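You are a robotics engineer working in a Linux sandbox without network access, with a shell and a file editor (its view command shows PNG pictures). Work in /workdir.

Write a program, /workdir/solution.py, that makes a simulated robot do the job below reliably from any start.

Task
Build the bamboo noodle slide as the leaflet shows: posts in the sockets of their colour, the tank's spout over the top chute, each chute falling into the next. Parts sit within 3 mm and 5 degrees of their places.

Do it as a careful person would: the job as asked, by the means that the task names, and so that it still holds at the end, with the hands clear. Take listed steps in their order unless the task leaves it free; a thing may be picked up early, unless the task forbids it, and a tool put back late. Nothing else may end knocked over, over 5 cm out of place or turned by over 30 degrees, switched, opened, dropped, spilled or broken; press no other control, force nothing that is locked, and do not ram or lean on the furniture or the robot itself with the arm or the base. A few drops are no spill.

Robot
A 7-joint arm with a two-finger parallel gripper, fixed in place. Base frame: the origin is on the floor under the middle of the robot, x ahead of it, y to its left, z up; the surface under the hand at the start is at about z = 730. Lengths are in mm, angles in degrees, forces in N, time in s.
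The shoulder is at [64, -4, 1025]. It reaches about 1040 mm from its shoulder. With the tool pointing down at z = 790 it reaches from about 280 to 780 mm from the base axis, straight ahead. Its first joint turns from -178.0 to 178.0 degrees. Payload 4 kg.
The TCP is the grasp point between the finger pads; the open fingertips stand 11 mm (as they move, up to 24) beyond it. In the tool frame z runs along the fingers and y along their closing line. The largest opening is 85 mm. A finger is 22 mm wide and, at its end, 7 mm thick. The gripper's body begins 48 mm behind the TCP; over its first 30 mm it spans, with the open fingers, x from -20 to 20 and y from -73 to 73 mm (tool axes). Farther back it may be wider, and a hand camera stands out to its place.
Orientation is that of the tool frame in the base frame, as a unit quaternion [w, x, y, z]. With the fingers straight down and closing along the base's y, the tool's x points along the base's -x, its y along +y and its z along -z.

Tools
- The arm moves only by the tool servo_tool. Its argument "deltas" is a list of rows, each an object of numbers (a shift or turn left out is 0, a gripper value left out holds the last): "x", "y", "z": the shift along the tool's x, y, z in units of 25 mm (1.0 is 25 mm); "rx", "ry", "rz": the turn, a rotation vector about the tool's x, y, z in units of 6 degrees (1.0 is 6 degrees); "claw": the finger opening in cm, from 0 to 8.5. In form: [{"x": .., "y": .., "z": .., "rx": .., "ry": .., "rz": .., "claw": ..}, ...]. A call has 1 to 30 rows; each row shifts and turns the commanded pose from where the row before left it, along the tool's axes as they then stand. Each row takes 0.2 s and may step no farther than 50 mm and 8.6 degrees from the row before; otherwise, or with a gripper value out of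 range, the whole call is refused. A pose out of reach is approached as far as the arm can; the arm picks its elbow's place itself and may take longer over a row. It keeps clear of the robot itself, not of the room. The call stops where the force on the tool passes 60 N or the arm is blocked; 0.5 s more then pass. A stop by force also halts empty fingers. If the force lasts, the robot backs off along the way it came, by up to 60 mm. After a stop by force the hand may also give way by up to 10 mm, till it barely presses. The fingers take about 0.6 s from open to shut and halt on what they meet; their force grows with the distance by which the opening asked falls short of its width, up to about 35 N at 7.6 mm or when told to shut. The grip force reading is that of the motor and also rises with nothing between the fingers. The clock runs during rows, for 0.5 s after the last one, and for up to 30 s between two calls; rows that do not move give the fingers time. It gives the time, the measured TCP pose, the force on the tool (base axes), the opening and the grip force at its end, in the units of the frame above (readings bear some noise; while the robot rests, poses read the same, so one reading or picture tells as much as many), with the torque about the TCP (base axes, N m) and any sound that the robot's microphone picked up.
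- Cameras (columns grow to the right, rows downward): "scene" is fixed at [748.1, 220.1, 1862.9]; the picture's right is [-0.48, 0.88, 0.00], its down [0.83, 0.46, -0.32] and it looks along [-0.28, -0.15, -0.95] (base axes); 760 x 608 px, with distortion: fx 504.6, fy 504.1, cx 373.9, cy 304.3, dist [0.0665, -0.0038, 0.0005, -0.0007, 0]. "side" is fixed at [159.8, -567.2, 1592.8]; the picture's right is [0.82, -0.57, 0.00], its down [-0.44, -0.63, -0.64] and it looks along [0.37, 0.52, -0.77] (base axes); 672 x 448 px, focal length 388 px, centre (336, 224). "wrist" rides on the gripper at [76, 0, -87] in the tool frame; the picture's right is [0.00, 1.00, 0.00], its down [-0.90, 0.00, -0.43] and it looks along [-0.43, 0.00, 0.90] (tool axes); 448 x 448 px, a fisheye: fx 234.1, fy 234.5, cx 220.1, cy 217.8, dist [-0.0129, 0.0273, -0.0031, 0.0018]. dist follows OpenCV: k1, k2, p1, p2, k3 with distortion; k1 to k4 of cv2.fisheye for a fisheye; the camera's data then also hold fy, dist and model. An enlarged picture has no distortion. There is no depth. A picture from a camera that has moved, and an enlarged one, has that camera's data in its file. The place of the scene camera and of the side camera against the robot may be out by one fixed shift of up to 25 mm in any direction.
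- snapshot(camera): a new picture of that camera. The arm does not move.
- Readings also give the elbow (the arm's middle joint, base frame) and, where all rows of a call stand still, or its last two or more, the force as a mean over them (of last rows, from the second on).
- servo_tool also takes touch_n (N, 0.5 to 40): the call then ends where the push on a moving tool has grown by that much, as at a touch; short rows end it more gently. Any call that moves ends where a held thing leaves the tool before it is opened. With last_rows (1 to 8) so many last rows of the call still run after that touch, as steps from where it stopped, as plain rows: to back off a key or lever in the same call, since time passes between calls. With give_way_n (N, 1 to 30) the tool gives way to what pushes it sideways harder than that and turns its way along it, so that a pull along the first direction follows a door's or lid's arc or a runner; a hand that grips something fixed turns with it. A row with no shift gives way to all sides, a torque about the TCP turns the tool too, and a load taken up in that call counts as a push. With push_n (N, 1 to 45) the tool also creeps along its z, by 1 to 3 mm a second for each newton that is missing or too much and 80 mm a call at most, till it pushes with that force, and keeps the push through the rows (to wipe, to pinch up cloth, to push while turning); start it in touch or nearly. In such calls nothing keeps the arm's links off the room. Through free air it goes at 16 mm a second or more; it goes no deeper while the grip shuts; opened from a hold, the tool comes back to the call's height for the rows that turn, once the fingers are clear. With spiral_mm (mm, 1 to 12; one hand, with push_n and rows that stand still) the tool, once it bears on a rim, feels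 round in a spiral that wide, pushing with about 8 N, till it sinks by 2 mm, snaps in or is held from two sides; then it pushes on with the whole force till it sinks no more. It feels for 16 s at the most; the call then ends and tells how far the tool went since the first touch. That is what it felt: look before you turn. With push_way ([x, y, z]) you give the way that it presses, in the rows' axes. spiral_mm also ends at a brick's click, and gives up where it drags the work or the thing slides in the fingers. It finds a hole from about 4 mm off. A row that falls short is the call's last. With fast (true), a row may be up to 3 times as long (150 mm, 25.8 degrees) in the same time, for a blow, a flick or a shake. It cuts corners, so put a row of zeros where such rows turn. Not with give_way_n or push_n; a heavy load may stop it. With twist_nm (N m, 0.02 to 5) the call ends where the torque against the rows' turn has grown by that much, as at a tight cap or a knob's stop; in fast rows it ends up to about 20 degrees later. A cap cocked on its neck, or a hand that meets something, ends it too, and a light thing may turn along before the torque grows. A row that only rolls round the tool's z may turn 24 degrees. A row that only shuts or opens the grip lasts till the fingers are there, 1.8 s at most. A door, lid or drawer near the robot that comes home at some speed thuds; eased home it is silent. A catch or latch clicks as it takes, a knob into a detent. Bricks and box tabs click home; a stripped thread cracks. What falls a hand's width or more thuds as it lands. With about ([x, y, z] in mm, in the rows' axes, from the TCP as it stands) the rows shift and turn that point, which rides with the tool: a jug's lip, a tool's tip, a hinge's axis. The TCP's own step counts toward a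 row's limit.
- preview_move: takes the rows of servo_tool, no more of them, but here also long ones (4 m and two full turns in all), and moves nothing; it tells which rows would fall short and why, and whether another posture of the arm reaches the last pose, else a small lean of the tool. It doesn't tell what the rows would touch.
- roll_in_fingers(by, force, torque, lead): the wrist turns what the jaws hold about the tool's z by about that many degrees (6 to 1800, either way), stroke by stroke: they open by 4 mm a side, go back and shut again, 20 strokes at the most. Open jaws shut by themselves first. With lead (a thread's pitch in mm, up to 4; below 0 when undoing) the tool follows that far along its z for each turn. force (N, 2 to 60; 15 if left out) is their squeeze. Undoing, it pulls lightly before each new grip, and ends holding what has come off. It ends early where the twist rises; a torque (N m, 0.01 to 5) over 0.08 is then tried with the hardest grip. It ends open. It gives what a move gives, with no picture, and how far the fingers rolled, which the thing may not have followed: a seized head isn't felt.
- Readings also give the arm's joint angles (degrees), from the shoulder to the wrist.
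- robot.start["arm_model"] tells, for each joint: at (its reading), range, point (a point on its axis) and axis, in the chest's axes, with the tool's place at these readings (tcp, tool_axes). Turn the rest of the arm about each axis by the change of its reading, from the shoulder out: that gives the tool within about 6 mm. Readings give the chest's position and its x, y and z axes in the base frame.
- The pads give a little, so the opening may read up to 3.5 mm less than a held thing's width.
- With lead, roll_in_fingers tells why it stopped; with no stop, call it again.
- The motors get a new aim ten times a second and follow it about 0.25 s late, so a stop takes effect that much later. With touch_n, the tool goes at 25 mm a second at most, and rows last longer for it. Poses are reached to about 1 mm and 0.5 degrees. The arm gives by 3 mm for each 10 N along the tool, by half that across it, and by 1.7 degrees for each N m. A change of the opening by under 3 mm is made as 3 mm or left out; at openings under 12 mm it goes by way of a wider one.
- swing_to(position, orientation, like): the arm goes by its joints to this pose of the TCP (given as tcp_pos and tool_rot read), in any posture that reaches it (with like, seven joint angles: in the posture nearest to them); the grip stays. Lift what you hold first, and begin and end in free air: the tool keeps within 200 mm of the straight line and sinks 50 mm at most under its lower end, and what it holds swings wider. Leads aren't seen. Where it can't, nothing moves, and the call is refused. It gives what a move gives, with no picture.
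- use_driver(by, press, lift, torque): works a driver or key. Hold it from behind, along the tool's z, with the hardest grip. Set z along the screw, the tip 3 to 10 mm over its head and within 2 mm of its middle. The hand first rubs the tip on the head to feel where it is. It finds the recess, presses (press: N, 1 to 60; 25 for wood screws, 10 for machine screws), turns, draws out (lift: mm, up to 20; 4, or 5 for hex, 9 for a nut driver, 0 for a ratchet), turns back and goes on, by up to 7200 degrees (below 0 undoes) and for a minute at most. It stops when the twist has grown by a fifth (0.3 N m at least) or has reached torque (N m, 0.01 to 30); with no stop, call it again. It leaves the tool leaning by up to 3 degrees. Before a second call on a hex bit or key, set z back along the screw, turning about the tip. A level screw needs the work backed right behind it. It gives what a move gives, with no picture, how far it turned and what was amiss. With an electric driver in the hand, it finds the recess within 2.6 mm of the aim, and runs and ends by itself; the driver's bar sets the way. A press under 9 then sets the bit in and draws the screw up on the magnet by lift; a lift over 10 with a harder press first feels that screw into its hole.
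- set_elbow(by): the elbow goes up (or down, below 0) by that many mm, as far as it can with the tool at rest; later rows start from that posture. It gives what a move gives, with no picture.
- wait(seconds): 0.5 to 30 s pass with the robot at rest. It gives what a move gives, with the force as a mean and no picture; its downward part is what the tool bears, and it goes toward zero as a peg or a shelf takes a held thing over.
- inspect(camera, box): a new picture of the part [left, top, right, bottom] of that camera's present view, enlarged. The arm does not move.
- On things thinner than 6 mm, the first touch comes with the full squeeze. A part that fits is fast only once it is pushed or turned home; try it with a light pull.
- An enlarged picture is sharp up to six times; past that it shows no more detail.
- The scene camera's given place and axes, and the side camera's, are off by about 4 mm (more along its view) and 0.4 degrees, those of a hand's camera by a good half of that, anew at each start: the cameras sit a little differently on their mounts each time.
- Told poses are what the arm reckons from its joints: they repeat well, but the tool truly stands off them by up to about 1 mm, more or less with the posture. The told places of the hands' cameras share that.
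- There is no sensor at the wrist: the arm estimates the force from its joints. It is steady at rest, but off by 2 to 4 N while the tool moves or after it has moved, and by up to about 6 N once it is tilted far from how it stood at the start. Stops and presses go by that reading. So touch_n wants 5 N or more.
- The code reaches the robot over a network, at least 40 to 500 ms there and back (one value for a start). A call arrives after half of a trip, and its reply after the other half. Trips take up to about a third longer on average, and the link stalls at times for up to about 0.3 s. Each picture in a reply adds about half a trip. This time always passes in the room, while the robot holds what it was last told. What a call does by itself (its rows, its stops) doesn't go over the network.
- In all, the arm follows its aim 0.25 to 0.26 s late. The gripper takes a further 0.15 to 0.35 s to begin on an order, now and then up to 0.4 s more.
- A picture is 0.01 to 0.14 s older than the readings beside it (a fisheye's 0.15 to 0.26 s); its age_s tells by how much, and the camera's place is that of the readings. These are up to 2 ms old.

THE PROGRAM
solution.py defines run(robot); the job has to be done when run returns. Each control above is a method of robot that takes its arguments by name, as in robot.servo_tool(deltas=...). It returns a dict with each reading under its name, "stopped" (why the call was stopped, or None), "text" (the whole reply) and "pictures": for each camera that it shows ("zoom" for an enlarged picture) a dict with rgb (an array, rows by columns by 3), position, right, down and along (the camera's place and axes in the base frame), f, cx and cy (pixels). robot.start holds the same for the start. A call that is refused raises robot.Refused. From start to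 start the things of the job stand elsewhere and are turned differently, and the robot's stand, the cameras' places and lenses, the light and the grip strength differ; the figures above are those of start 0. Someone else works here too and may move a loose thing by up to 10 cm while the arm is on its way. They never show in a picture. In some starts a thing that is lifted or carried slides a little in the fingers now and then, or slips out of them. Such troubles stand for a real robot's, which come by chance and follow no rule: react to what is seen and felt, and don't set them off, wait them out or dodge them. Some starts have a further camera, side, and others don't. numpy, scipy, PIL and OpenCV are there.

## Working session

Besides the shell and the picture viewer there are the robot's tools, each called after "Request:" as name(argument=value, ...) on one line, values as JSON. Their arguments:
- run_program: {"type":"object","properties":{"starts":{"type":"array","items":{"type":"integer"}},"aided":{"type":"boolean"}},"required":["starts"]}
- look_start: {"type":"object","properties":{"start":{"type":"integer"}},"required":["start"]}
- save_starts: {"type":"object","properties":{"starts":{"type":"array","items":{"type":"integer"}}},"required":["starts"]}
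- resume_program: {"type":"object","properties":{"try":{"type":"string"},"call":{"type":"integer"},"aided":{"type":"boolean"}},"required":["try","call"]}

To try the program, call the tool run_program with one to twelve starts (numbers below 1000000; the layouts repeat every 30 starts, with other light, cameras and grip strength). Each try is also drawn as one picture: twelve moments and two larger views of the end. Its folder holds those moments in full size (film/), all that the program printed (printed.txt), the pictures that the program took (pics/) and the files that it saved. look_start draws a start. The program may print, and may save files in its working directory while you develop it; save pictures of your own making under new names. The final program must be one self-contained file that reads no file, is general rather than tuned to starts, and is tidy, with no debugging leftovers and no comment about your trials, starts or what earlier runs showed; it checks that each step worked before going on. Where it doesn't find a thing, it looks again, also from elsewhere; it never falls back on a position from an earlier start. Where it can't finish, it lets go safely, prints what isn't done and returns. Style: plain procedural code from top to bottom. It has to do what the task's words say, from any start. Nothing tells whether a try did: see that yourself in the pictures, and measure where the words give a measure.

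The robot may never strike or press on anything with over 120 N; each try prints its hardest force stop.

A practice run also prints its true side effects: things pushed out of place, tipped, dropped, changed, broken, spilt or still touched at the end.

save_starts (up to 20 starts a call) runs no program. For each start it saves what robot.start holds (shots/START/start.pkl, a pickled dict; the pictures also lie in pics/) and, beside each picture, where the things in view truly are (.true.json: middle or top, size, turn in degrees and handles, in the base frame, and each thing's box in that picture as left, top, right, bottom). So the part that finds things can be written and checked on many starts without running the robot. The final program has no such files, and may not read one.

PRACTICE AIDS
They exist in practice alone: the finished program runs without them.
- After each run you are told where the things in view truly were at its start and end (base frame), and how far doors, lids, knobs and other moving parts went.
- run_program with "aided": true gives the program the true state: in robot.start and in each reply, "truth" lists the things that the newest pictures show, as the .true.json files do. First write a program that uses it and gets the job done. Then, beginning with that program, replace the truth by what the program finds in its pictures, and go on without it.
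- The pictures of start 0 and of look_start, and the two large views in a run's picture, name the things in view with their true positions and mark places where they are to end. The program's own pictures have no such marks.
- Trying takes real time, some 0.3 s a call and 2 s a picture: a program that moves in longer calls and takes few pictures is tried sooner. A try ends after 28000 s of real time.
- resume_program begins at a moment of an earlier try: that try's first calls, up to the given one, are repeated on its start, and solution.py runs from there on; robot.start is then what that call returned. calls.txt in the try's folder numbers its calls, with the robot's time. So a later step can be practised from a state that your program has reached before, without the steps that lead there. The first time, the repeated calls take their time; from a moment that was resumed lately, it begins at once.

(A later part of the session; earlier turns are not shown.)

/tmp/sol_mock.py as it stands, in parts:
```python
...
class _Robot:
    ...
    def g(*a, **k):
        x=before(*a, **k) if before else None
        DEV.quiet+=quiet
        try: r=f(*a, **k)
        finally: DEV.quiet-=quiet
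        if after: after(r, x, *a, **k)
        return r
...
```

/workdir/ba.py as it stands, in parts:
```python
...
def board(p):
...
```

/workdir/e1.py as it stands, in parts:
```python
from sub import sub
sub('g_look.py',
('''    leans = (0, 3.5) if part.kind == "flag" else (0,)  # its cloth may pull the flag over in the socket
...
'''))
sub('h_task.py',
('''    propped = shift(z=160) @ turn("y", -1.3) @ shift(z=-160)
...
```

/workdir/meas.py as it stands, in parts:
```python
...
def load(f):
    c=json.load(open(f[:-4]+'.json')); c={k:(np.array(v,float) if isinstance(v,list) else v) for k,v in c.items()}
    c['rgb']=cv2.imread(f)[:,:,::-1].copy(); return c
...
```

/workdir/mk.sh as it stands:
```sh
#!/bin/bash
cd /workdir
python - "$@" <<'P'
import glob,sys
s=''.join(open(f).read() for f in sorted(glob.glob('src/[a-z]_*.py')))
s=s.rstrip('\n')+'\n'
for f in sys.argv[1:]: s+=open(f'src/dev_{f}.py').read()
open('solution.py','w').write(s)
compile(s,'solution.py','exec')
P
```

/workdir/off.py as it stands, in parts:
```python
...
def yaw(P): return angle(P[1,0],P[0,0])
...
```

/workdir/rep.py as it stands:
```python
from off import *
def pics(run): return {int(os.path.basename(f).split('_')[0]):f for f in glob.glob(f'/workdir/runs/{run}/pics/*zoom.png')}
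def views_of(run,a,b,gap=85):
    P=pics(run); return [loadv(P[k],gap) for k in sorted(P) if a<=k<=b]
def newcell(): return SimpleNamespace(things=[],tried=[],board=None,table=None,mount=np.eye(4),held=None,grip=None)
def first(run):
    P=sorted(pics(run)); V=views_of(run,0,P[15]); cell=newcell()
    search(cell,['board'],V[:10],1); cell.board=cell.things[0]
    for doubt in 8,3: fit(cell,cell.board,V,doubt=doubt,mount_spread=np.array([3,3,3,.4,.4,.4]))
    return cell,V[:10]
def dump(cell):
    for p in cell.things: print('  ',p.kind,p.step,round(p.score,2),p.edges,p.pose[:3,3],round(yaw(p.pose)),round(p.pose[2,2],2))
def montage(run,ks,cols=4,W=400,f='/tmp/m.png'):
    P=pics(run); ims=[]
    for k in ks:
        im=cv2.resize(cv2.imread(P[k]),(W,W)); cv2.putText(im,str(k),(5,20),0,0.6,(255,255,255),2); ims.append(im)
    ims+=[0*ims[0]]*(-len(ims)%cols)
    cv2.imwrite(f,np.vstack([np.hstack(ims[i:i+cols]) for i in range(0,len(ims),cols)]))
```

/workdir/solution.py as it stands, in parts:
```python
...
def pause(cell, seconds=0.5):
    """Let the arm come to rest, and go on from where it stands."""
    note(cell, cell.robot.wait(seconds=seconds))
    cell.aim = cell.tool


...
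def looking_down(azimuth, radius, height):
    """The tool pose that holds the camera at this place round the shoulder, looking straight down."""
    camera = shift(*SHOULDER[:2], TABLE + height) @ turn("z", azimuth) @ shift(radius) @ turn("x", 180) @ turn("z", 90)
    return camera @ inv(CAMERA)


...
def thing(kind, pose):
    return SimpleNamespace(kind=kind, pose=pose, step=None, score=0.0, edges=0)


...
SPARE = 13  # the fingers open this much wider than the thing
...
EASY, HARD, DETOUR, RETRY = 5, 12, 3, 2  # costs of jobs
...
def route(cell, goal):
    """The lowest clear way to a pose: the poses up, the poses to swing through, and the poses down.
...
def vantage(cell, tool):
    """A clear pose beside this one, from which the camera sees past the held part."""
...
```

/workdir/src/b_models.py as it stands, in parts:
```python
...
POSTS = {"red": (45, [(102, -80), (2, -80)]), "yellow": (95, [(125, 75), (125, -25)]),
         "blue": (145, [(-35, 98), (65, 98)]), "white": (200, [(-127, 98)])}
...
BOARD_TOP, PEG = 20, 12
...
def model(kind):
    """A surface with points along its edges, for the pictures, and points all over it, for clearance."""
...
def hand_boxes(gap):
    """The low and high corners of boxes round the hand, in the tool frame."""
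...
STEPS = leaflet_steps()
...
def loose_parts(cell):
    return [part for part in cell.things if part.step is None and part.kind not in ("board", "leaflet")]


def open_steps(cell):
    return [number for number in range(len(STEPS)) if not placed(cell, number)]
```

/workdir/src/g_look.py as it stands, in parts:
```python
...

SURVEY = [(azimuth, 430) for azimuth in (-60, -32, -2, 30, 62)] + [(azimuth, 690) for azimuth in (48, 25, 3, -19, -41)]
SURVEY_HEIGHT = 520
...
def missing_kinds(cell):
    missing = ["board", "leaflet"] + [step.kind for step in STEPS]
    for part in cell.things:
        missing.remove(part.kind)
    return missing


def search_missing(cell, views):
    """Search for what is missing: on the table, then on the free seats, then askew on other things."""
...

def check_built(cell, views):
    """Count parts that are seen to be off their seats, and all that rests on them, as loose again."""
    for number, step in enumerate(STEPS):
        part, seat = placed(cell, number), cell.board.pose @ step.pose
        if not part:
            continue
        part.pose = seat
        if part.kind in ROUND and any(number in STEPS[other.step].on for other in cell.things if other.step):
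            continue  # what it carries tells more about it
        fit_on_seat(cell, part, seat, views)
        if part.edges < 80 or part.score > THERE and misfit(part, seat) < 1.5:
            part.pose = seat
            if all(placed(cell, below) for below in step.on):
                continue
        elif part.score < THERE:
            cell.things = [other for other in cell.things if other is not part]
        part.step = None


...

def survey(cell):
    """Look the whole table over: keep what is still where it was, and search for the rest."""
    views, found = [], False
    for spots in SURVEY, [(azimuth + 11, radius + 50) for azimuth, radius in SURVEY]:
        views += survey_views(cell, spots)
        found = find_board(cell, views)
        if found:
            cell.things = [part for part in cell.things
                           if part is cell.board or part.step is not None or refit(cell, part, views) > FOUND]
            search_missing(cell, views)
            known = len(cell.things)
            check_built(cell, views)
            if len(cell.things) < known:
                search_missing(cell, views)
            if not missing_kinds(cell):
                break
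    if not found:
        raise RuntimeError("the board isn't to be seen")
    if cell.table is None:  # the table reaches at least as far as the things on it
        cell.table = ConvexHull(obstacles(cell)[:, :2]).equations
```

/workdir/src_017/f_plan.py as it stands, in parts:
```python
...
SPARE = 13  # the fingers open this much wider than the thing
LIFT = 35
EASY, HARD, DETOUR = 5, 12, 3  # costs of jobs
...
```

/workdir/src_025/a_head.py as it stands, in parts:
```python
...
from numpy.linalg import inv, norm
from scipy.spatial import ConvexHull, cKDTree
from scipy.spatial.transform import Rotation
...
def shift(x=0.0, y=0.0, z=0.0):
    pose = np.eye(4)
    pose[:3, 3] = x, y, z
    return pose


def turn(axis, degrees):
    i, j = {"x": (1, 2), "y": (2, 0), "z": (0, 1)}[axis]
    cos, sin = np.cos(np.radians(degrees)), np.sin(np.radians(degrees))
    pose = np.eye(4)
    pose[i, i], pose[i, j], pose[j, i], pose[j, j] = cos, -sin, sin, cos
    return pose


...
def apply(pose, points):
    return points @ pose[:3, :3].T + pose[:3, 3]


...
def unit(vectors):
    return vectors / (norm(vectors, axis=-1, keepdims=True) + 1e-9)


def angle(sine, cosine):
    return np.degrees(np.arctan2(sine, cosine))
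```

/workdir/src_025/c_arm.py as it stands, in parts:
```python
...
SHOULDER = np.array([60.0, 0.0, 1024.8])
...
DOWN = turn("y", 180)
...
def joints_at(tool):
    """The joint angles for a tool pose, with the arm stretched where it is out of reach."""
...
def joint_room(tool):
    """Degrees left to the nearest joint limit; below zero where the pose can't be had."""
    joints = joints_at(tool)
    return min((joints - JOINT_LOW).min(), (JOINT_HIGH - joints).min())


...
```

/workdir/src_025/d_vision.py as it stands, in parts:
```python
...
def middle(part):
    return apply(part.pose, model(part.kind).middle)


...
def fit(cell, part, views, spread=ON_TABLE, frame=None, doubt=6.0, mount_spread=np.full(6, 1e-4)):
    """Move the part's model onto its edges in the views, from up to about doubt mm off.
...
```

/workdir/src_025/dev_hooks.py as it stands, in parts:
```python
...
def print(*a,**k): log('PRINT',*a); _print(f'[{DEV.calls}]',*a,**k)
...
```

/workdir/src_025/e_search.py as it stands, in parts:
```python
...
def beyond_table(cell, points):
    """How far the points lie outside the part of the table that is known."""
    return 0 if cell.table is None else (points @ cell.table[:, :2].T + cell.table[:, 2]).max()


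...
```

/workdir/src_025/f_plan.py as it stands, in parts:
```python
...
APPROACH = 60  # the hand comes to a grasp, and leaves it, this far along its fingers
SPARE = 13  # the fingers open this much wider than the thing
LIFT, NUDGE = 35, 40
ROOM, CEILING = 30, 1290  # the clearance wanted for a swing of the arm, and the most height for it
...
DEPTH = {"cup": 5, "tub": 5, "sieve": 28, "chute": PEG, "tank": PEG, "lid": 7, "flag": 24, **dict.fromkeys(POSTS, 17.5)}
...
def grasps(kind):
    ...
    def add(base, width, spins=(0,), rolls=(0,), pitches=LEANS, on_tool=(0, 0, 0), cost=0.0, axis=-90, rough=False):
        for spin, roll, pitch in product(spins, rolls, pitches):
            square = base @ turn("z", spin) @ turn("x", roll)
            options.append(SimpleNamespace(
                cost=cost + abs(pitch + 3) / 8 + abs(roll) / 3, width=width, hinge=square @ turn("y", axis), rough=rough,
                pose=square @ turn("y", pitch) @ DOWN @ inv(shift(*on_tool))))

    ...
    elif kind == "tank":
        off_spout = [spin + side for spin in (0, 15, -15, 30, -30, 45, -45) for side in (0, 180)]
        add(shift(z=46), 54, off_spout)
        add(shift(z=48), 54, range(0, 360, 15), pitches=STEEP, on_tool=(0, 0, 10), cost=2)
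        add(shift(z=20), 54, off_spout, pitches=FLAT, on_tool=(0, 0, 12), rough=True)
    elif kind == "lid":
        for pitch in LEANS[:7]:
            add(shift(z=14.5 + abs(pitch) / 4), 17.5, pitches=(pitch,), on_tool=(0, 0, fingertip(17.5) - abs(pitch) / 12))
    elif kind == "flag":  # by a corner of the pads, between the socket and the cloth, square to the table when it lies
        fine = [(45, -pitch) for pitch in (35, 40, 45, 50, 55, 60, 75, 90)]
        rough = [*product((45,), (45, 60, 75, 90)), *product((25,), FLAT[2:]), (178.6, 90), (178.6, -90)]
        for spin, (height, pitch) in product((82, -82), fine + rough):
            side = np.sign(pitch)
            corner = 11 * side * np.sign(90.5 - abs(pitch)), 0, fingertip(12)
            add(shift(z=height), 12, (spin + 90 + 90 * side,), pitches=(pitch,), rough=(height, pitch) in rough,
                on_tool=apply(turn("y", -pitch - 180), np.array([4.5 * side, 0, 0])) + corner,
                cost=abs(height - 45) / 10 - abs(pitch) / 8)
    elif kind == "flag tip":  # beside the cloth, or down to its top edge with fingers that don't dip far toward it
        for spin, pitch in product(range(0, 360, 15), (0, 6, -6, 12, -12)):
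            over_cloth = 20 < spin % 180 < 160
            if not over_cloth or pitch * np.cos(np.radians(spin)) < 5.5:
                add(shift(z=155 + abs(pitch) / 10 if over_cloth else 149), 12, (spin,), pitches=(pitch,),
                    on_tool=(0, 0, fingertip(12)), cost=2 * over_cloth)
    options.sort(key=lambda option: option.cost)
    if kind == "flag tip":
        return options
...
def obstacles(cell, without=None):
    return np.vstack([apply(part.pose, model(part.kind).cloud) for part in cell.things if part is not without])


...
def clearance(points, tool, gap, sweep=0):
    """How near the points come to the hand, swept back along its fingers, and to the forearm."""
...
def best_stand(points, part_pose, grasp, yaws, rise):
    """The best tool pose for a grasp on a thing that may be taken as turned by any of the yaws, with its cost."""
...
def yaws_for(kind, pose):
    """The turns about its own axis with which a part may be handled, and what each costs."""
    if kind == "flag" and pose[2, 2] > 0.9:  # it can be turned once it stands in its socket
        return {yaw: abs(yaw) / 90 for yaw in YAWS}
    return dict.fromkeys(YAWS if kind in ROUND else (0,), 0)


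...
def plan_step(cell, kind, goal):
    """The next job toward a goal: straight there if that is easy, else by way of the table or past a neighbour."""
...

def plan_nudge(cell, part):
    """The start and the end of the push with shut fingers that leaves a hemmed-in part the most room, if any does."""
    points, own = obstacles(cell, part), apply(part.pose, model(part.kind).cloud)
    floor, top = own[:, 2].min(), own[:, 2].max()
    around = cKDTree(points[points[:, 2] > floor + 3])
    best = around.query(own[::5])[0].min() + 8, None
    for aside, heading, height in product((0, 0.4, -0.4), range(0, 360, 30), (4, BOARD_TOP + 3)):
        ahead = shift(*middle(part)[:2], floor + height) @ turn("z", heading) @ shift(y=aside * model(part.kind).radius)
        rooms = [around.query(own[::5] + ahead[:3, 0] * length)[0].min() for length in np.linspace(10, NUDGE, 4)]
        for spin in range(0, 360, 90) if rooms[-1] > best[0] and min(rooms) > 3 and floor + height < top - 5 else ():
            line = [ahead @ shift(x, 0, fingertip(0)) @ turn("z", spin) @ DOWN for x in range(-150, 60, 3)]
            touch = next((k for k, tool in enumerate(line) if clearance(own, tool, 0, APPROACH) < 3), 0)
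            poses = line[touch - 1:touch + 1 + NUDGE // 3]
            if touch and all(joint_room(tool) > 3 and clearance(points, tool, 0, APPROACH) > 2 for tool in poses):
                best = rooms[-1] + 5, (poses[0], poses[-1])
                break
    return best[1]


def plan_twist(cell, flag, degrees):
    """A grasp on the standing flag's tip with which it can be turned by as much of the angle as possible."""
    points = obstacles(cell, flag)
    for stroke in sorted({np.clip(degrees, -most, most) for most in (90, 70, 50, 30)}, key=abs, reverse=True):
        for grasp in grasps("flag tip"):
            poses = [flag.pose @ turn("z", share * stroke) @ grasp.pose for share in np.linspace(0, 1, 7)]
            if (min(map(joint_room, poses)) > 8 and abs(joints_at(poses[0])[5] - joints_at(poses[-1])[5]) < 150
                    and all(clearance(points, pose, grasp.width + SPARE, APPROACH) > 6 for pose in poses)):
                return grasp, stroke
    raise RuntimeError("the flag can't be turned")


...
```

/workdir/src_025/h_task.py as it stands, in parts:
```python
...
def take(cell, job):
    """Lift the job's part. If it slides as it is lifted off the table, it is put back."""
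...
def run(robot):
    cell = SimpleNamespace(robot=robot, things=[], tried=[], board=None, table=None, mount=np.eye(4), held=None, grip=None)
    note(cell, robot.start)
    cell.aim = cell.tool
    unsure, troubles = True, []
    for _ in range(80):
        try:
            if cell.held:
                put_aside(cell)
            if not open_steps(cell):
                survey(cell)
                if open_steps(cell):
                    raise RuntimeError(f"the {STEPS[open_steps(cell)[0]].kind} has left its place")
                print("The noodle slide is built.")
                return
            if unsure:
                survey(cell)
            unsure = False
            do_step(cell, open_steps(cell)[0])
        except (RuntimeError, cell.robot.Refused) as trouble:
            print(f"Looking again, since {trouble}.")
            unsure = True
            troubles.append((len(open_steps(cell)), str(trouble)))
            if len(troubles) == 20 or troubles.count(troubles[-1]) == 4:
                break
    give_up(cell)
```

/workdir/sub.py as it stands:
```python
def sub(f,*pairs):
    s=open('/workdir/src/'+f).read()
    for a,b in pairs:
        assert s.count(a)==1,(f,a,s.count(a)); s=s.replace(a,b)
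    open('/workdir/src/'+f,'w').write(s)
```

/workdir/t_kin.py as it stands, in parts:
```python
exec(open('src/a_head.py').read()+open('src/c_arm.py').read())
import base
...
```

```bash
cd /workdir; python - <<'P'
from sub import sub
s=open('src/f_plan.py').read()
a=s.index('def plan_nudge'); b=s.index('def plan_twist')
sub('f_plan.py',(s[a:b],'''def pushes(cell, part):
    """Pushes that give a part more room or bring it nearer, best first: a frame with x along the way, and the length."""
    points, own = obstacles(cell, part), apply(part.pose, model(part.kind).cloud[::5])
    floor, top = own[:, 2].min(), own[:, 2].max()
    around, options = cKDTree(points[points[:, 2] > floor + 3]), []

    def ease(way):
        return min(around.query(own + way)[0].min(), 45) - max(0, norm((middle(part) + way - SHOULDER)[:2]) - 650)

    for heading, length, aside, height in product(range(0, 360, 30), (40, 80), (0, 0.4, -0.4), (4, BOARD_TOP + 3)):
        ahead = shift(*middle(part)[:2], floor + height) @ turn("z", heading) @ shift(y=aside * model(part.kind).radius)
        way = ahead[:3, 0] * length
        if (floor + height < top - 5 and ease(way) > ease(0) + 8
                and beyond_table(cell, (own + way)[:, :2]) <= max(0, beyond_table(cell, own[:, :2]))
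                and all(around.query(own + share * way)[0].min() > 3 for share in np.linspace(10 / length, 1, 6))):
            options.append((length / 3 + 40 * abs(aside) - ease(way), ahead, length))
    return [option[1:] for option in sorted(options, key=lambda option: option[0])]


def plan_nudge(cell, part):
    """The start and the end of the best push that the shut fingers can make, upright or leaning over the part, if any."""
    points, own = obstacles(cell, part), apply(part.pose, model(part.kind).cloud)
    for (ahead, length), lean, spin in product(pushes(cell, part), (0, 15, 30, 45), range(0, 360, 90)):
        hand = turn("y", lean) @ turn("z", spin) @ DOWN
        hand = shift(z=-(hand_boxes(0) * hand[2, :3]).min(1).sum(1).min()) @ hand
        line = [ahead @ shift(x) @ hand for x in range(-150, 150, 3)]
        if joint_room(ahead @ hand) > 3:
            touch = next((k for k, tool in enumerate(line) if clearance(own, tool, 0, APPROACH) < 3), 0)
            poses = line[touch - 1:touch + 1 + length // 3]
            if touch and all(joint_room(tool) > 3 and clearance(points, tool, 0, APPROACH) > 2 for tool in poses):
                return poses[0], poses[-1]
    return None


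'''),
('LIFT, NUDGE = 35, 40','LIFT = 35'),
('''    elif kind == "flag":  # by a corner of the pads, between the socket and the cloth, square to the table when it lies
''','''    elif kind == "flag":  # by a corner of the pads, between the socket and the cloth; a roll round the pole adds reach
'''),
('''        for spin, (height, pitch) in product((82, -82), fine + rough):
''','''        for spin, roll, (height, pitch) in product((82, -82), (0, 12, -12), fine + rough):
'''),
('''            add(shift(z=height), 12, (spin + 90 + 90 * side,), pitches=(pitch,), rough=(height, pitch) in rough,
                on_tool=apply(turn("y", -pitch - 180), np.array([4.5 * side, 0, 0])) + corner,
                cost=abs(height - 45) / 10 - abs(pitch) / 8)
''','''            add(shift(z=height), 12, (spin + roll + 90 + 90 * side,), pitches=(pitch,),
                on_tool=apply(turn("y", -pitch - 180), np.array([(4.5 - abs(roll) / 6) * side, 0, 0])) + corner,
                cost=abs(height - 45) / 10 - abs(pitch) / 8 + abs(roll), rough=roll != 0 or (height, pitch) in rough)
'''))
sub('g_look.py',('for azimuth in (48, 25, 3, -19, -41)]','for azimuth in (68, 47, 25, 3, -19, -41)]'),
('''def check_built(cell, views):''','''def sort_posts(cell, views):
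    """Share the colours out anew among the standing posts, which look much alike."""
    posts = [part for part in loose_parts(cell) if part.kind in POSTS and part.pose[2, 2] > 0.9]
    kinds, scores = [post.kind for post in posts], np.zeros((len(posts), len(posts)))
    for row, post in zip(scores, posts):
        pose = post.pose
        for post.kind in dict.fromkeys(kinds):
            row[np.equal(kinds, post.kind)] = fit(cell, post, views, doubt=3)
            post.pose = pose
        post.kind = kinds[posts.index(post)]
    for post, column in zip(posts, linear_sum_assignment(scores, maximize=True)[1]):
        post.kind = kinds[column]


def check_built(cell, views):'''))
sub('a_head.py',('from scipy.spatial import','from scipy.optimize import linear_sum_assignment\nfrom scipy.spatial import'))
P
grep -n NUDGE src/[a-h]_*.py
```

```text
(no output)
```

```bash
cd /workdir; python - <<'P'
from sub import sub
s=open('src/g_look.py').read()
a=s.index('def sort_posts'); b=s.index('def check_built')
sub('g_look.py',(s[a:b],'''def sort_posts(cell, views):
    """Share the colours out anew among the standing posts, which look much alike."""
    posts = [part for part in loose_parts(cell) if part.kind in POSTS and part.pose[2, 2] > 0.9]
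    kinds, scores = [post.kind for post in posts], []
    for post, own in zip(posts, kinds):
        pose, score = post.pose, {}
        for kind in dict.fromkeys(kinds):
            post.kind = kind
            score[kind] = fit(cell, post, views, doubt=3)
            post.kind, post.pose = own, pose
        scores += [score[kind] for kind in kinds]
    for post, column in zip(posts, linear_sum_assignment(np.reshape(scores, (len(posts),) * 2), maximize=True)[1]):
        post.kind = kinds[column]


'''),
('''def survey(cell):
    """Look the whole table over: keep what is still where it was, and search for the rest."""
''','''def survey(cell, thorough=False):
    """Look the whole table over, if need be twice: keep what is still where it was, and search for the rest."""
'''),
('''            if not missing_kinds(cell):
                break
''','''            sort_posts(cell, views)
            if not missing_kinds(cell) and not thorough:
                break
'''))
sub('h_task.py',('''    unsure, troubles = True, []
''','''    doubts, troubles = 1, []
'''),
('''            if unsure:
                survey(cell)
            unsure = False
''','''            if doubts:
                survey(cell, doubts > 1)
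            doubts = 0
'''),
('''            unsure = True
            troubles.append((len(open_steps(cell)), str(trouble)))
            if len(troubles) == 20 or troubles.count(troubles[-1]) == 4:
''','''            troubles.append((len(open_steps(cell)), str(trouble)))
            doubts = troubles.count(troubles[-1])
            if doubts == 5 or len(troubles) == 20:
'''))
P
cat > /tmp/t4.py <<'P'
import sys,re; sys.path.insert(0,'/workdir')
from rep import *
G=sort_posts.__globals__; L=G['linear_sum_assignment']
def lsa(S,**k):
    r=L(S,**k); G['_S']=S; return r
G['linear_sum_assignment']=lsa
for s in map(int,sys.argv[1:]):
    cell,V=first(f'025_start{s}'); search_missing(cell,V); posts=[p for p in cell.things if p.kind in POSTS]; before=[p.kind for p in posts]
    t=time.time(); sort_posts(cell,V); S=G['_S']; after=[p.kind for p in posts]
    own=[before.index(k) for k in after]
    m=min(S[i,own[i]]+S[j,own[j]]-S[i,own[j]]-S[j,own[i]] for i in range(7) for j in range(7) if after[i]!=after[j])
    print(s,'changed' if before!=after else 'same','margin',round(m,2),round(time.time()-t,1),flush=True)
    if before!=after: print(S,before,after)
P
python /tmp/t4.py 21 20 22 23 24 & python /tmp/t4.py 25 26 27 28 29; wait
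```

```text
25 same margin 0.58 3.0
21 changed margin 0.36 3.8
26 same margin 0.64 5.0
[[0.73 0.73 0.33 0.18 0.33 0.18 0.16]
 [0.67 0.67 0.32 0.24 0.32 0.24 0.22]
 [0.29 0.29 0.67 0.26 0.67 0.26 0.29]
 [0.26 0.26 0.3  0.7  0.3  0.7  0.38]
 [0.32 0.32 0.56 0.26 0.56 0.26 0.23]
 [0.28 0.28 0.32 0.46 0.32 0.46 0.72]
 [0.21 0.21 0.29 0.62 0.29 0.62 0.52]] ['red', 'red', 'yellow', 'blue', 'yellow', 'blue', 'white'] ['red', 'red', 'yellow', 'blue', 'yellow', 'white', 'blue']
20 same margin 0.5 3.9
27 same margin 0.53 4.8
22 same margin 0.49 3.7
28 same margin 0.55 4.2
23 same margin 0.57 2.9
29 same margin 0.6 3.0
24 same margin 0.53 3.3
```

```bash
cd /workdir; cat > /tmp/t5.py <<'P'
import sys; sys.path.insert(0,'/workdir')
from rep import *
cell=pickle.load(open('/tmp/c27.pkl','rb')); cell.gap=25
flag=loose_parts(cell)[0]; goal=cell.board.pose@STEPS[-1].pose; start=flag.pose
def go():
    for _ in range(5):
        t=time.time(); j=plan_step(cell,'flag',goal)
        if j.cost==np.inf:
            n=plan_nudge(cell,flag)
            if not n: print('  STUCK'); return
            way=(n[1]-n[0])[:3,3]; print('  nudge',way,'at',n[0][:3,3],'tilt',round(np.degrees(np.arccos(-n[0][2,2]))),round(time.time()-t,1)); flag.pose=shift(*way-unit(way)*3)@flag.pose; continue
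        print('  job',round(j.cost,1),'rough',j.grasp.rough,'tilt',round(np.degrees(np.arccos(min(1,-j.take[2,2])))),'ylevel',round(j.take[2,1],2),joints_at(j.take).round(),'to',j.goal[:3,3],round(time.time()-t,1),flush=True)
        if j.goal is goal: return j
        flag.pose=j.goal
j=go()
tool=best_stand(obstacles(cell,flag),goal,j.grasp,yaws_for('flag',goal),DEPTH['flag']+LIFT)[1]; flag.pose=tool@inv(j.grasp.pose)
for _ in range(6):
    o=inv(flag.pose)@goal; d=angle(o[1,0],o[0,0]); g,s=plan_twist(cell,flag,d); print('twist',d,s); flag.pose=goal@turn('z',s-d)
    if abs(s)<1: break
leaf=next(p for p in cell.things if p.kind=='leaflet'); L0=leaf.pose
for dx,gap in (20,48),(40,48),(70,48),(70,30),(110,48):
    print(dx,gap); flag.pose=shift(dx)@start; leaf.pose=shift(dx+gap-48)@L0; go()
P
python /tmp/t5.py
```

```text
  job 30.5 rough True tilt 19 ylevel -0.21 [-20.  73.  35.  11.  56. -74.] to [ 600.79 -305.29  736.6 ] 31.6
  job 5.2 rough False tilt 55 ylevel 0.0 [-60.  64.  86. -71.  60. 145.] to [739.75 -57.53 750.  ] 2.2
twist 75.0 50.0
twist 24.999999999999996 24.999999999999996
twist 1.1166693848045875e-15 1.1166693848045875e-15
20 48
  job 32.0 rough True tilt 19 ylevel -0.21 [-20.  78.  23.  11.  63. -73.] to [ 600.79 -305.29  736.6 ] 28.1
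  job 5.2 rough False tilt 55 ylevel 0.0 [-60.  64.  86. -71.  60. 145.] to [739.75 -57.53 750.  ] 2.1
40 48
  nudge [-81.   0.   0.] at [ 835.61 -283.05  760.49] tilt 30 0.5
  job 30.3 rough True tilt 12 ylevel -0.21 [-28.  73.  34.  -7.  63. -57.] to [ 600.79 -305.29  736.6 ] 22.5
  job 5.2 rough False tilt 55 ylevel 0.0 [-60.  64.  86. -71.  60. 145.] to [739.75 -57.53 750.  ] 1.5
70 48
  nudge [-81.   0.   0.] at [ 865.61 -283.05  760.49] tilt 30 0.2
  job 30.5 rough True tilt 19 ylevel -0.21 [-21.  71.  39.  11.  54. -74.] to [ 600.79 -305.29  736.6 ] 22.6
  job 5.2 rough False tilt 55 ylevel 0.0 [-60.  64.  86. -71.  60. 145.] to [739.75 -57.53 750.  ] 2.2
70 30
  nudge [-81.   0.   0.] at [ 865.61 -283.05  760.49] tilt 30 0.3
  job 30.5 rough True tilt 19 ylevel -0.21 [-21.  71.  39.  11.  54. -74.] to [ 600.79 -305.29  736.6 ] 25.1
  job 5.2 rough False tilt 55 ylevel 0.0 [-60.  64.  86. -71.  60. 145.] to [739.75 -57.53 750.  ] 1.6
110 48
  nudge [-81.   0.   0.] at [ 902.61 -283.05  758.92] tilt 45 0.3
  nudge [-81.   0.   0.] at [ 827.61 -283.05  760.49] tilt 30 0.4
  job 15.8 rough False tilt 15 ylevel -0.0 [-20.  78.  23.  14.  74. -71.] to [ 600.79 -305.29  736.6 ] 17.0
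  job 5.2 rough False tilt 55 ylevel 0.0 [-60.  64.  86. -71.  60. 145.] to [739.75 -57.53 750.  ] 1.9
```

```bash
cd /workdir; cat > src/dev_nudge.py <<'P'

_survey0=survey
def survey(cell,*a):
    if not cell.things and cell.robot.start.get('clock',0)>100:
        global grasps
        g0=grasps; flat=[g for g in g0('flag') if g.cost<11 ]
        grasps=lambda k: flat if k=='flag' else g0(k)
        st=STATE
        cell.things = [thing(k, np.array(P)) for k, P, n in st['things']]
        for p, (k, P, n) in zip(cell.things, st['things']): p.step = n
        cell.board = next(p for p in cell.things if p.kind == 'board'); cell.mount = np.array(st['mount']); cell.table = np.array(st['table'])
        cell.robot.start = dict(cell.robot.start, pictures=cell.robot.snapshot(camera='wrist')['pictures'])
        pause(cell)
    return _survey0(cell,*a)
P
./mk.sh hooks nudge; python - <<'P'
from rep import *
c=pickle.load(open('/tmp/c27.pkl','rb'))
open('solution.py','a').write('STATE='+repr(dict(things=[(p.kind,p.pose.round(5).tolist(),p.step) for p in c.things],mount=c.mount.round(7).tolist(),table=c.table.round(4).tolist()))+'\n')
print([(round(g.cost,1),g.rough) for g in grasps('flag')][::4])
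P
python -c "import solution"; rm -rf __pycache__ log.txt
cat > t_sweep.py <<'P'
"""Planner-only sweep over shifted and jumbled layouts."""
import sys
from rep import *
W=pickle.load(open('/workdir/layouts.pkl','rb'))
def collide(cell,p):
    pts=apply(p.pose,model(p.kind).cloud[::3]); return cKDTree(obstacles(cell,p)[:,:2]).query(pts[:,:2])[0].min()<8
def one(seed):
    rng=np.random.default_rng(seed); s=seed%30; cell=newcell(); bx=dict(W[s])['board'][0,3]
    d=shift(np.clip(bx+rng.uniform(-40,60),425,630)-bx,rng.uniform(-50,50))
    cell.things=[thing(k,d@P) for k,P in W[s]]; cell.board=next(p for p in cell.things if p.kind=='board')
    c=shift(*cell.board.pose[:3,3]); old=cell.board.pose
    for p in loose_parts(cell):
        if p.kind in('chute','tank') and rng.random()<.5:
            old=p.pose; c=shift(*middle(p)); p.pose=c@turn('z',rng.uniform(-180,180))@inv(c)@old
            if collide(cell,p): p.pose=old
    cell.table=ConvexHull(obstacles(cell)[:,:2]).equations; cell.gap=85; cell.aim=cell.tool=looking_down(-41,690,520); out=[]
    for n,st in enumerate(STEPS):
        goal=cell.board.pose@st.pose
        for _ in range(7):
            j=plan_step(cell,st.kind,goal)
            if j.cost==np.inf:
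                for p in loose_parts(cell):
                    q=p.kind==st.kind and plan_nudge(cell,p)
                    if q: break
                if not q: return out+[f'STUCK {st.kind} {[(middle(p)[:2].round().tolist(),round(yaw(p.pose))) for p in loose_parts(cell) if p.kind==st.kind]}']
                way=(q[1]-q[0])[:3,3]; p.pose=shift(*way-unit(way)*3)@p.pose; out.append('nudge '+st.kind); continue
            p=j.part; p.pose=j.take@inv(j.grasp.pose); cell.gap=j.grasp.width+SPARE; cell.held=None
            try:
                route(cell,j.take@shift(z=-APPROACH))
                cell.held,cell.grasp,cell.grip,cell.gap=p,j.grasp,inv(j.grasp.pose),j.grasp.width; cell.aim=cell.tool=shift(z=LIFT)@j.take
                tool=best_stand(obstacles(cell,p),j.goal,j.grasp,yaws_for(p.kind,j.goal),DEPTH[p.kind]+LIFT)[1]
                route(cell,vantage(cell,shift(z=DEPTH[p.kind]+LIFT)@tool) if j.goal is goal else shift(z=APPROACH)@tool)
            except RuntimeError as e: return out+[f'NOROUTE {p.kind} held={bool(cell.held)} {middle(p).round()} -> {j.goal[:3,3].round()}']
            p.pose=tool@cell.grip; cell.held=None; cell.aim=cell.tool=tool@shift(z=-APPROACH)
            if j.goal is goal: break
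            out.append(f'aside {p.kind} {j.cost:.0f}')
        else: return out+['LOOP '+st.kind]
        if j.cost>HARD: out.append(f'hard {p.kind} {j.cost:.0f}')
        if st.kind=='flag':
            for _ in range(9):
                o=inv(p.pose)@goal; dd=angle(o[1,0],o[0,0])
                try: g,sk=plan_twist(cell,p,dd)
                except RuntimeError: return out+[f'NOTWIST {dd:.0f} {goal[:2,3].round()}']
                p.pose=goal@turn('z',sk-dd)
                if abs(sk)<1: break
        p.pose=goal; p.step=n
    return out
if __name__=='__main__':
    for seed in range(*map(int,sys.argv[1:])):
        t=time.time(); print(seed,one(seed),round(time.time()-t),flush=True)
P
OMP_NUM_THREADS=1 nohup nice python t_sweep.py 0 120 > /tmp/sweep1.txt 2>&1 &
sleep 45; cat /tmp/sweep1.txt
```

```text
[(-0.4, False), (-0.4, False), (-0.4, False), (-0.4, False), (0.4, True), (0.4, True), (1.6, True), (1.6, True), (2.4, True), (11.6, True), (11.6, True), (11.6, True), (11.6, True), (11.6, True), (11.6, True), (11.6, True), (11.6, True), (12.4, True), (12.4, True), (12.4, True), (12.4, True), (13.0, True), (13.6, True), (13.6, True), (13.6, True), (14.4, True), (14.4, True), (14.4, True), (25.0, True), (25.7, True)]
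0 ['hard chute 15'] 37
```

Request:
resume_program(try="025_start27", call=832, aided=false)

```text
start 27: the program ran to its end; ended at 1893 s after 258 calls; force stops 0; side effects: none; picture: runs/026_start27/film.png
truly, at the start (base frame, mm): noodle slide board middle [611.0, -34.0, 752.0], turned 176.0 degrees; short bamboo post middle [562.0, 148.0, 758.0], turned 27.0 degrees; short bamboo post middle [469.0, 149.0, 758.0], turned 38.0 degrees; medium bamboo post middle [437.0, 361.0, 784.0], turned 110.0 degrees; medium bamboo post middle [408.0, 462.0, 784.0], turned -131.0 degrees; long bamboo post middle [597.0, 456.0, 808.0], turned 81.0 degrees; long bamboo post middle [509.0, 358.0, 808.0], turned -32.0 degrees; tank bamboo post middle [470.0, 296.0, 836.0], turned -125.0 degrees; bamboo chute middle [580.0, 300.0, 758.0], turned -87.0 degrees; bamboo chute middle [700.0, 270.0, 758.0], turned -95.0 degrees; bamboo chute middle [874.0, 197.0, 758.0], turned 119.0 degrees; bamboo water tank middle [472.0, -371.0, 760.0], turned 37.0 degrees; tank lid middle [639.0, -425.0, 744.0], turned 105.0 degrees; catch tub middle [456.0, -252.0, 751.0], turned -89.0 degrees; bamboo sieve middle [621.0, -252.0, 746.0], turned -176.0 degrees; dipping cup middle [431.0, -474.0, 754.0], turned -169.0 degrees
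truly, at the end (base frame, mm): noodle slide board middle [611.0, -34.0, 752.0], turned 176.0 degrees; short bamboo post middle [514.0, 52.0, 778.0], turned -8.0 degrees; short bamboo post middle [615.0, 45.0, 778.0], turned -1.0 degrees; medium bamboo post middle [488.0, 0.0, 803.0], turned -114.0 degrees; medium bamboo post middle [480.0, -100.0, 803.0], turned 150.0 degrees; long bamboo post middle [638.0, -135.0, 828.0], turned 16.0 degrees; long bamboo post middle [539.0, -128.0, 828.0], turned -113.0 degrees; tank bamboo post middle [730.0, -141.0, 856.0], turned -66.0 degrees; bamboo chute middle [563.0, 49.0, 823.0], turned -4.0 degrees; bamboo chute middle [484.0, -51.0, 873.0], turned 86.0 degrees; bamboo chute middle [589.0, -131.0, 923.0], turned 176.0 degrees; bamboo water tank middle [713.0, -140.0, 980.0], turned 175.0 degrees; tank lid middle [730.0, -142.0, 1017.0], turned 112.0 degrees; catch tub middle [695.0, 34.0, 771.0], turned -50.0 degrees; bamboo sieve middle [697.0, 33.0, 781.0], turned -175.0 degrees; dipping cup middle [654.0, -62.0, 774.0], turned -84.0 degrees
[80] Looking again, since the flag can't be taken to its place from where it was.
[258] The noodle slide is built.
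```

```bash
cd /workdir; grep -vE "misfit|^\[[0-9]+ [0-9]+s\]    (fits? )?(board|cup|tub|sieve|red|yellow|blue|white|chute|tank|leaflet)" runs/026_start27/log.txt | cut -c1-190 | head -90; cat /tmp/sweep1.txt
```

```text
[38 1521s]    fit flag 0.85 n321 d [ 0.04  0.14 -0.   -0.   -0.    0.03] at [ 788.82 -362.17  736.6 ]
[38 1521s] search missing []
[38 1521s] search missing []
[38 1521s] search missing []
[38 1521s] search missing []
[38 1521s] search missing []
[38 1521s]    fits lid 0.17 n112 d [-1.12 -0.11 -0.15 -0.21  0.19  0.  ] at [ 729.07 -140.31 1002.85]
[38 1521s] search missing []
[38 1521s] search missing []
[38 1521s] search missing []
[38 1521s] search missing []
[38 1521s] search missing []
[38 1521s] mount [ 0.35 -1.89  2.61  0.13  0.11  0.12]
[38 1521s]    flag None 0.85 [ 788.82 -362.17  736.6 ] -178 -0.0
[38 1521s]    lid None 0.82 [ 639.74 -421.66  730.  ] 1 1.0
[38 1521s] ==== STEP 15 lid real 1001
[38 1521s] planned in 0.2
[38 1521s] take lid [ 639.74 -421.66  730.  ] cost 3.7 tilt 12 joints [-37.  62.  56.  -2.  50.   9.] goal [ 730.25 -140.15 1003.  ] w 17.5
[42 1536s]    fit flag 0.77 n66 d [ 0.36 -1.11 -0.    0.   -0.    0.1 ] at [ 789.32 -363.24  736.6 ]
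[42 1536s]    fit lid 0.80 n118 d [ 1.18 -0.57  0.    0.    0.   -0.  ] at [ 640.92 -422.23  730.  ]
[45 1538s]    fit lid 0.78 n118 d [ 1.29 -0.6  -0.   -0.   -0.    0.  ] at [ 641.03 -422.26  730.  ]
[49 1545s]   gripped 17.7 off [ 0.25  0.57 -0.05 -0.45  0.08  0.36] j3 0.7
[52 1548s]    fits lid 0.70 n94 d [ 0.52  1.04 -0.34 -0.13 -0.33  0.01] at [ 641.52 -421.33  763.76]
[52 1548s]   slip 1.2 0.7 [-0.44 -1.16 -0.35  0.45  0.27] 17.7
[56 1555s]    fits lid 0.54 n89 d [ 0.31  0.77 -0.73 -0.03 -0.1  -0.04] at [ 667.53 -181.82 1044.1 ]
[56 1555s]   slip 1.1 0.54 [-1.17 -0.84 -0.32  0.41  0.38] 17.7
[58 1557s]    fit flag 0.90 n138 d [-0.06 -0.25  0.   -0.   -0.    0.03] at [ 788.81 -362.41  736.6 ]
[61 1559s]    fits lid 0.53 n89 d [ 0.23  0.87  0.16  0.01  0.02 -0.01] at [ 667.66 -181.63 1044.09]
[61 1559s]   slip 0.9 0.53 [-1.01 -0.9  -0.4   0.4   0.35] 17.7
[68 1572s]   lowered -0.96 off [ 0.07 -0.07  1.   -0.3   0.06 -0.04] force [-1.4 -2.4  3.1] j3 0.6
[72 1576s]    fits lid 0.65 n103 d [-0.05  0.77  0.58  0.06 -0.47  0.  ] at [ 730.71 -139.84 1002.45]
[72 1576s] ==== STEP 16 flag real 1060
[72 1576s] planned in 0.2
[72 1576s] NUDGE flag (array([ 801.65, -282.91,  760.26]), array([ 720.65, -282.91,  760.26]))
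[76 1583s]    fit flag 0.90 n108 d [ 0.35 -0.51  0.    0.    0.   -0.07] at [ 789.07 -362.7   736.6 ]
[80 1598s] PRINT Looking again, since the flag can't be taken to its place from where it was.
[116 1646s]    fit flag 0.04 n329 d [2.2  3.63 0.   0.   0.   1.23] at [ 792.72 -358.09  736.6 ]
[116 1646s] search missing []
[116 1646s] search missing []
[116 1646s] search missing []
[116 1646s] search missing []
[116 1646s] search missing []
[116 1646s]    fits lid 0.67 n113 d [ 0.06 -0.16  0.03  0.67 -0.31  0.  ] at [ 730.53 -140.04 1003.03]
[116 1646s] mount [ 0.35 -1.89  2.61  0.13  0.11  0.12]
[116 1646s]    lid 15 0.67 [ 730.39 -140.05 1003.  ] 176 1.0
[116 1646s]    flag None 0.9 [ 708.3  -362.07  736.6 ] 179 -0.0
[116 1646s] ==== STEP 16 flag real 1167
[116 1646s] planned in 20.5
[116 1646s] take flag [ 708.3  -362.07  736.6 ] cost 14.2 tilt 15 joints [-20.  71.  39.  15.  66. -76.] goal [ 600.79 -305.29  736.6 ] w 12
[120 1685s]    fit flag 0.87 n96 d [ 0.85 -0.9  -0.   -0.    0.   -0.12] at [ 708.98 -363.    736.6 ]
[123 1687s]    fit flag 0.82 n94 d [ 1.22 -0.98 -0.   -0.    0.   -0.1 ] at [ 709.37 -363.09  736.6 ]
[127 1694s]   gripped 12.1 off [ 0.41 -0.12  0.12 -0.06  0.11  0.11] j3 2.1
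[130 1696s]    fits flag 0.67 n53 d [ 1.22 -0.44  0.59  0.28  0.15 -0.14] at [ 710.58 -362.64  770.9 ]
[130 1696s]   slip 1.3 0.67 [-0.   -1.14  0.39  0.12 -0.39] 12.1
[134 1708s]    fits flag 0.67 n53 d [ 0.85  0.99 -0.54  0.41  0.01  0.09] at [ 602.37 -305.    801.04]
[134 1708s]   slip 1.3 0.67 [-1.2  -0.47  0.06 -0.23 -0.19] 11.5
[139 1712s]    fits flag 0.67 n56 d [ 0.31  0.42 -0.38  0.31 -0.08  0.1 ] at [ 602.7  -305.44  797.  ]
[139 1712s]   slip 0.5 0.67 [-1.64 -0.26 -0.12 -0.46  0.03] 11.5
[144 1721s]   lowered -0.83 off [ 0.33  0.28  0.95 -0.56  0.34  0.19] force [-0.2  0.6  6.5] j3 -2.3
[148 1726s]    fit flag 0.80 n93 d [ 0.    0.16 -0.    0.   -0.   -0.56] at [ 601.32 -305.73  736.6 ]
[148 1726s] ==== STEP 16 flag real 1276
[148 1726s] planned in 2.8
[148 1726s] take flag [ 601.32 -305.73  736.6 ] cost 5.2 tilt 55 joints [-60.  64.  86. -72.  60. 146.] goal [739.4  -57.48 750.  ] w 12
[153 1735s]    fit flag 0.88 n83 d [ 0.03 -0.29 -0.   -0.    0.   -0.  ] at [ 601.36 -306.02  736.6 ]
[156 1738s]    fit flag 0.86 n69 d [-0.65 -0.54  0.    0.   -0.   -0.05] at [ 600.72 -306.33  736.6 ]
[160 1744s]   gripped 12.1 off [-0.72 -0.15 -0.4   0.18 -0.21 -0.28] j3 -4.5
[163 1746s]    fits flag 0.62 n46 d [-0.24  0.06 -0.12  0.41  0.06 -0.04] at [ 600.79 -305.23  772.52]
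[163 1746s]   slip 0.4 0.62 [-0.64 -0.13  0.5  -0.51  0.36] 12.1
[168 1763s]    fits flag 0.49 n49 d [ 0.32  0.18 -0.04  0.07  0.06 -0.22] at [ 722.4   -93.35 1121.08]
[168 1763s]   slip 0.4 0.49 [-0.67  0.35  0.68 -0.73  0.44] 12.1
[173 1771s]    fits flag 0.59 n47 d [ 0.51 -0.07 -0.2   0.04  0.06 -0.45] at [810.63 -79.44 808.62]
[173 1771s]   slip 0.5 0.59 [-0.86  0.45  0.61 -1.18  0.5 ] 12.1
[180 1783s]   lowered -0.6 off [ 0.3  -0.1   0.52 -0.02 -0.31 -0.1 ] force [-3.3 -2.3  5.1] j3 4.8
[184 1788s]    fits flag 0.63 n46 d [ 1.01 -0.52  0.12 -0.08  0.7  -0.73] at [739.8  -58.23 749.78]
[184 1788s] ==== STEP 16 flag real 1411
[184 1788s] twist 75.6 50.0 tilt 6
[189 1795s]    fits flag 0.61 n84 d [-0.3   1.04 -0.08  0.21 -0.26  1.37] at [739.95 -57.31 749.6 ]
[192 1797s]    fits flag 0.66 n82 d [-0.05  0.77 -1.25  0.32  0.07  1.33] at [739.74 -57.43 748.53]
[196 1805s]   gripped 11.5 off [ 0.01 -0.03 -1.33 -0.32  0.18 -0.08] j3 -3.4
[203 1814s]    fits flag 0.68 n85 d [ 1.71  1.76 -1.59 -1.94  0.88 -1.14] at [739.57 -58.24 749.1 ]
[203 1814s] twist 26.8 26.78832853840035 tilt 0
[208 1823s]    fits flag 0.61 n100 d [ 0.   -0.15 -0.14 -0.23  0.09  0.54] at [739.62 -58.8  749.05]
[211 1830s]    fits flag 0.58 n114 d [ 0.01  0.17 -0.4  -0.14  0.26  1.03] at [739.54 -58.44 748.79]
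[215 1836s]   gripped 12.1 off [-0.27  0.33 -0.45  0.11  0.01 -0.06] j3 104.2
[222 1844s]    fits flag 0.55 n112 d [ 0.5   1.31 -0.54 -0.76 -0.17 -0.86] at [739.86 -57.22 749.69]
[258 1892s] search missing []
[258 1892s] search missing []
[258 1892s] search missing []
[258 1892s] search missing []
[258 1892s] search missing []
0 ['hard chute 15'] 37
1 [] 33
2 [] 52
3 ['aside blue 9', 'aside chute 15'] 68
4 ['aside chute 15'] 43
5 ['aside yellow 10', 'aside white 6', 'aside chute 18'] 72
6 [] 48
7 ['aside white 8', 'aside flag 16'] 79
8 ['hard chute 13'] 68
9 ['aside flag 14'] 85
10 ['aside chute 15'] 52
11 [] 34
12 ['hard flag 15'] 36
13 ['aside chute 17'] 40
14 ['hard chute 12'] 50
15 [] 39
16 [] 53
17 [] 49
18 ['aside flag 14'] 69
19 ['aside chute 12'] 46
20 ['aside flag 18'] 76
21 ['aside chute 19', 'aside flag 14'] 70
22 ['aside flag 14'] 72
23 [] 42
24 [] 45
25 [] 73
26 ['aside white 4', 'aside chute 20'] 43
27 ['aside chute 14', 'aside flag 34'] 73
28 ['aside blue 10'] 64
29 [] 45
30 [] 41
31 [] 50
32 [] 59
```

```bash
cd /workdir; sed -n 194,228p runs/026_start27/trace.txt | cut -c1-200; grep -h "gripped\|lowered" runs/02[12]_start*/log.txt | awk '{v=$NF; if (v<0) v=-v; if (v>25) print}' | cut -c1-150 | head -20
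```

```text
194 wait [742.4, -51.5, 958.7] [-0.1, -1.2, 0.2] 24.8 0.2 [-1.9, 65.3, -2.9, 12.7, 9.0, 103.0, 89.3] 
195 servo_tool [742.0, -54.4, 928.9] [0.8, -1.2, 0.9] 24.8 0.0 [-2.6, 62.7, -3.4, 24.1, 8.9, 94.0, 88.3] 
196 servo_tool [742.1, -54.5, 929.8] [0.7, -0.6, 2.5] 11.5 21.8 [-2.6, 62.5, -3.4, 24.3, 8.9, 93.8, 88.3] 
197 servo_tool [737.7, -55.5, 929.6] [-0.1, -0.8, 2.0] 11.5 21.4 [-7.1, 54.9, -12.6, 41.6, 14.4, 79.8, 133.6] 
198 servo_tool [737.3, -56.2, 929.5] [-0.6, -1.7, 3.9] 11.5 21.8 [-8.7, 54.1, -13.7, 43.4, 13.2, 77.9, 134.0] 
199 servo_tool [737.3, -56.5, 929.5] [-0.9, -1.8, 5.8] 11.5 21.5 [-8.8, 54.0, -13.8, 43.7, 13.1, 77.7, 134.1] 
200 servo_tool [736.9, -56.5, 930.5] [-0.1, -1.2, 0.0] 24.8 0.0 [-8.8, 54.1, -13.8, 43.4, 13.1, 78.0, 134.2] 
201 servo_tool [731.5, -54.8, 986.9] [-0.7, -1.6, -0.5] 24.8 0.0 [-8.2, 52.2, -14.0, 36.8, 12.8, 86.3, 135.0] 
202 wait [731.4, -55.1, 986.5] [-0.8, -1.2, -0.3] 24.8 0.0 [-8.2, 52.3, -14.0, 36.7, 12.8, 86.3, 135.0] 
203 inspect None None None None None [190, 140, 288, 238]
204 servo_tool [731.4, -55.1, 986.6] [-0.7, -1.1, -0.3] 24.8 0.0 [-8.2, 52.3, -14.0, 36.7, 12.8, 86.3, 135.0] 
205 servo_tool [731.1, -54.8, 1032.4] [-2.1, -2.0, 0.5] 24.8 0.1 [-7.2, 52.9, -13.9, 26.8, 12.8, 95.0, 136.3] 
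206 swing_to [713.1, -48.6, 1012.4] [1.4, -1.6, -1.6] 24.8 0.0 [-4.0, 56.4, -3.2, 22.1, 4.8, 102.2, 62.3] 
207 wait [713.1, -48.7, 1012.2] [1.4, -1.4, -1.7] 24.8 0.0 [-4.0, 56.4, -3.2, 22.1, 4.8, 102.2, 62.4] 
208 inspect None None None None None [64, 64, 384, 384]
209 servo_tool [740.8, -50.4, 981.7] [-0.1, -1.3, 1.3] 24.8 0.1 [-1.4, 67.8, 89.0, 2.0, -85.8, 112.7, 63.4] 
210 wait [740.9, -50.2, 981.5] [-0.4, -1.0, 1.0] 24.8 0.1 [-1.4, 67.8, 88.8, 2.1, -85.7, 112.7, 63.4] 
211 inspect None None None None None [169, 131, 276, 238]
212 servo_tool [745.1, -51.1, 952.9] [-1.3, -0.4, -1.3] 24.8 0.0 [1.2, 70.8, 102.4, 7.9, -97.5, 112.0, 68.0] 
213 wait [745.1, -51.0, 952.9] [-1.1, -0.4, -0.9] 24.8 0.0 [1.2, 70.8, 102.3, 7.9, -97.4, 112.0, 68.1] 
214 servo_tool [743.1, -52.4, 922.4] [0.2, -1.4, -0.1] 24.8 0.0 [8.4, 74.6, 104.2, 24.6, -93.9, 110.4, 78.0] 
215 servo_tool [743.1, -52.5, 922.6] [0.3, -1.3, 0.0] 12.1 21.9 [8.4, 74.6, 104.2, 24.6, -93.9, 110.4, 78.0] 
216 servo_tool [740.7, -57.9, 923.0] [-1.4, -1.0, 0.4] 12.1 21.9 [9.3, 75.0, 105.5, 29.8, -95.6, 110.5, 107.3] 
217 servo_tool [740.4, -59.3, 923.9] [-0.4, -0.4, -1.2] 12.1 21.6 [7.8, 74.6, 104.0, 29.1, -96.7, 110.9, 107.2] 
218 servo_tool [740.3, -59.4, 922.7] [-1.3, -0.4, 1.7] 12.1 22.2 [8.0, 74.7, 103.9, 29.5, -96.5, 110.8, 107.4] 
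219 servo_tool [740.3, -59.4, 920.4] [-0.4, -0.8, 1.2] 24.8 0.1 [8.2, 74.9, 104.0, 29.9, -96.5, 110.7, 107.7] 
220 servo_tool [740.3, -61.1, 979.8] [-0.8, -2.0, 0.6] 24.8 0.1 [0.1, 68.5, 99.3, 11.1, -97.1, 113.2, 96.6] 
221 wait [740.3, -61.4, 980.3] [-0.8, -2.2, 0.7] 24.8 0.2 [0.0, 68.5, 99.3, 11.0, -97.1, 113.2, 96.5] 
222 inspect None None None None None [166, 134, 271, 239]
223 servo_tool [640.7, -52.3, 1139.2] [0.3, -2.9, 0.0] 24.8 0.0 [4.7, 46.7, 55.2, 24.3, -44.4, 117.4, 102.2] 
224 servo_tool [640.8, -51.9, 1139.2] [0.6, -2.7, -0.6] 85.2 0.0 [4.6, 46.8, 55.2, 24.0, -44.6, 117.6, 102.0] 
225 swing_to [494.3, -275.4, 1171.9] [0.4, -1.8, 0.5] 85.2 0.1 [-32.9, 18.8, 0.7, 61.9, -1.6, 86.5, 45.8] 
226 swing_to [259.3, -345.3, 1139.0] [-1.5, -1.8, 0.5] 85.2 0.1 [-59.0, -6.6, 1.2, 101.0, 0.0, 60.1, 0.2] 
227 wait [259.6, -345.3, 1138.9] [-1.4, -1.8, 0.3] 85.2 0.1 [-59.0, -6.5, 1.2, 101.0, 0.0, 60.1, 0.2] 
228 inspect None None None None None [106, 104, 334, 331]
[741 1213s]   lowered -0.48 off [ 0.57 -1.1   0.18 -0.21 -0.2  -0.05] force [-0.9 -1.8  6.4] j3 45.5
[694 1184s]   lowered -0.29 off [ 0.33  0.64  0.09  0.08 -0.21  0.13] force [-4.7 -0.9  8.2] j3 -27.9
[660 1218s]   lowered -0.1 off [ 0.41  0.14 -0.27 -0.14 -0.24  0.05] force [-1.7  0.4  6.9] j3 -30.3
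```

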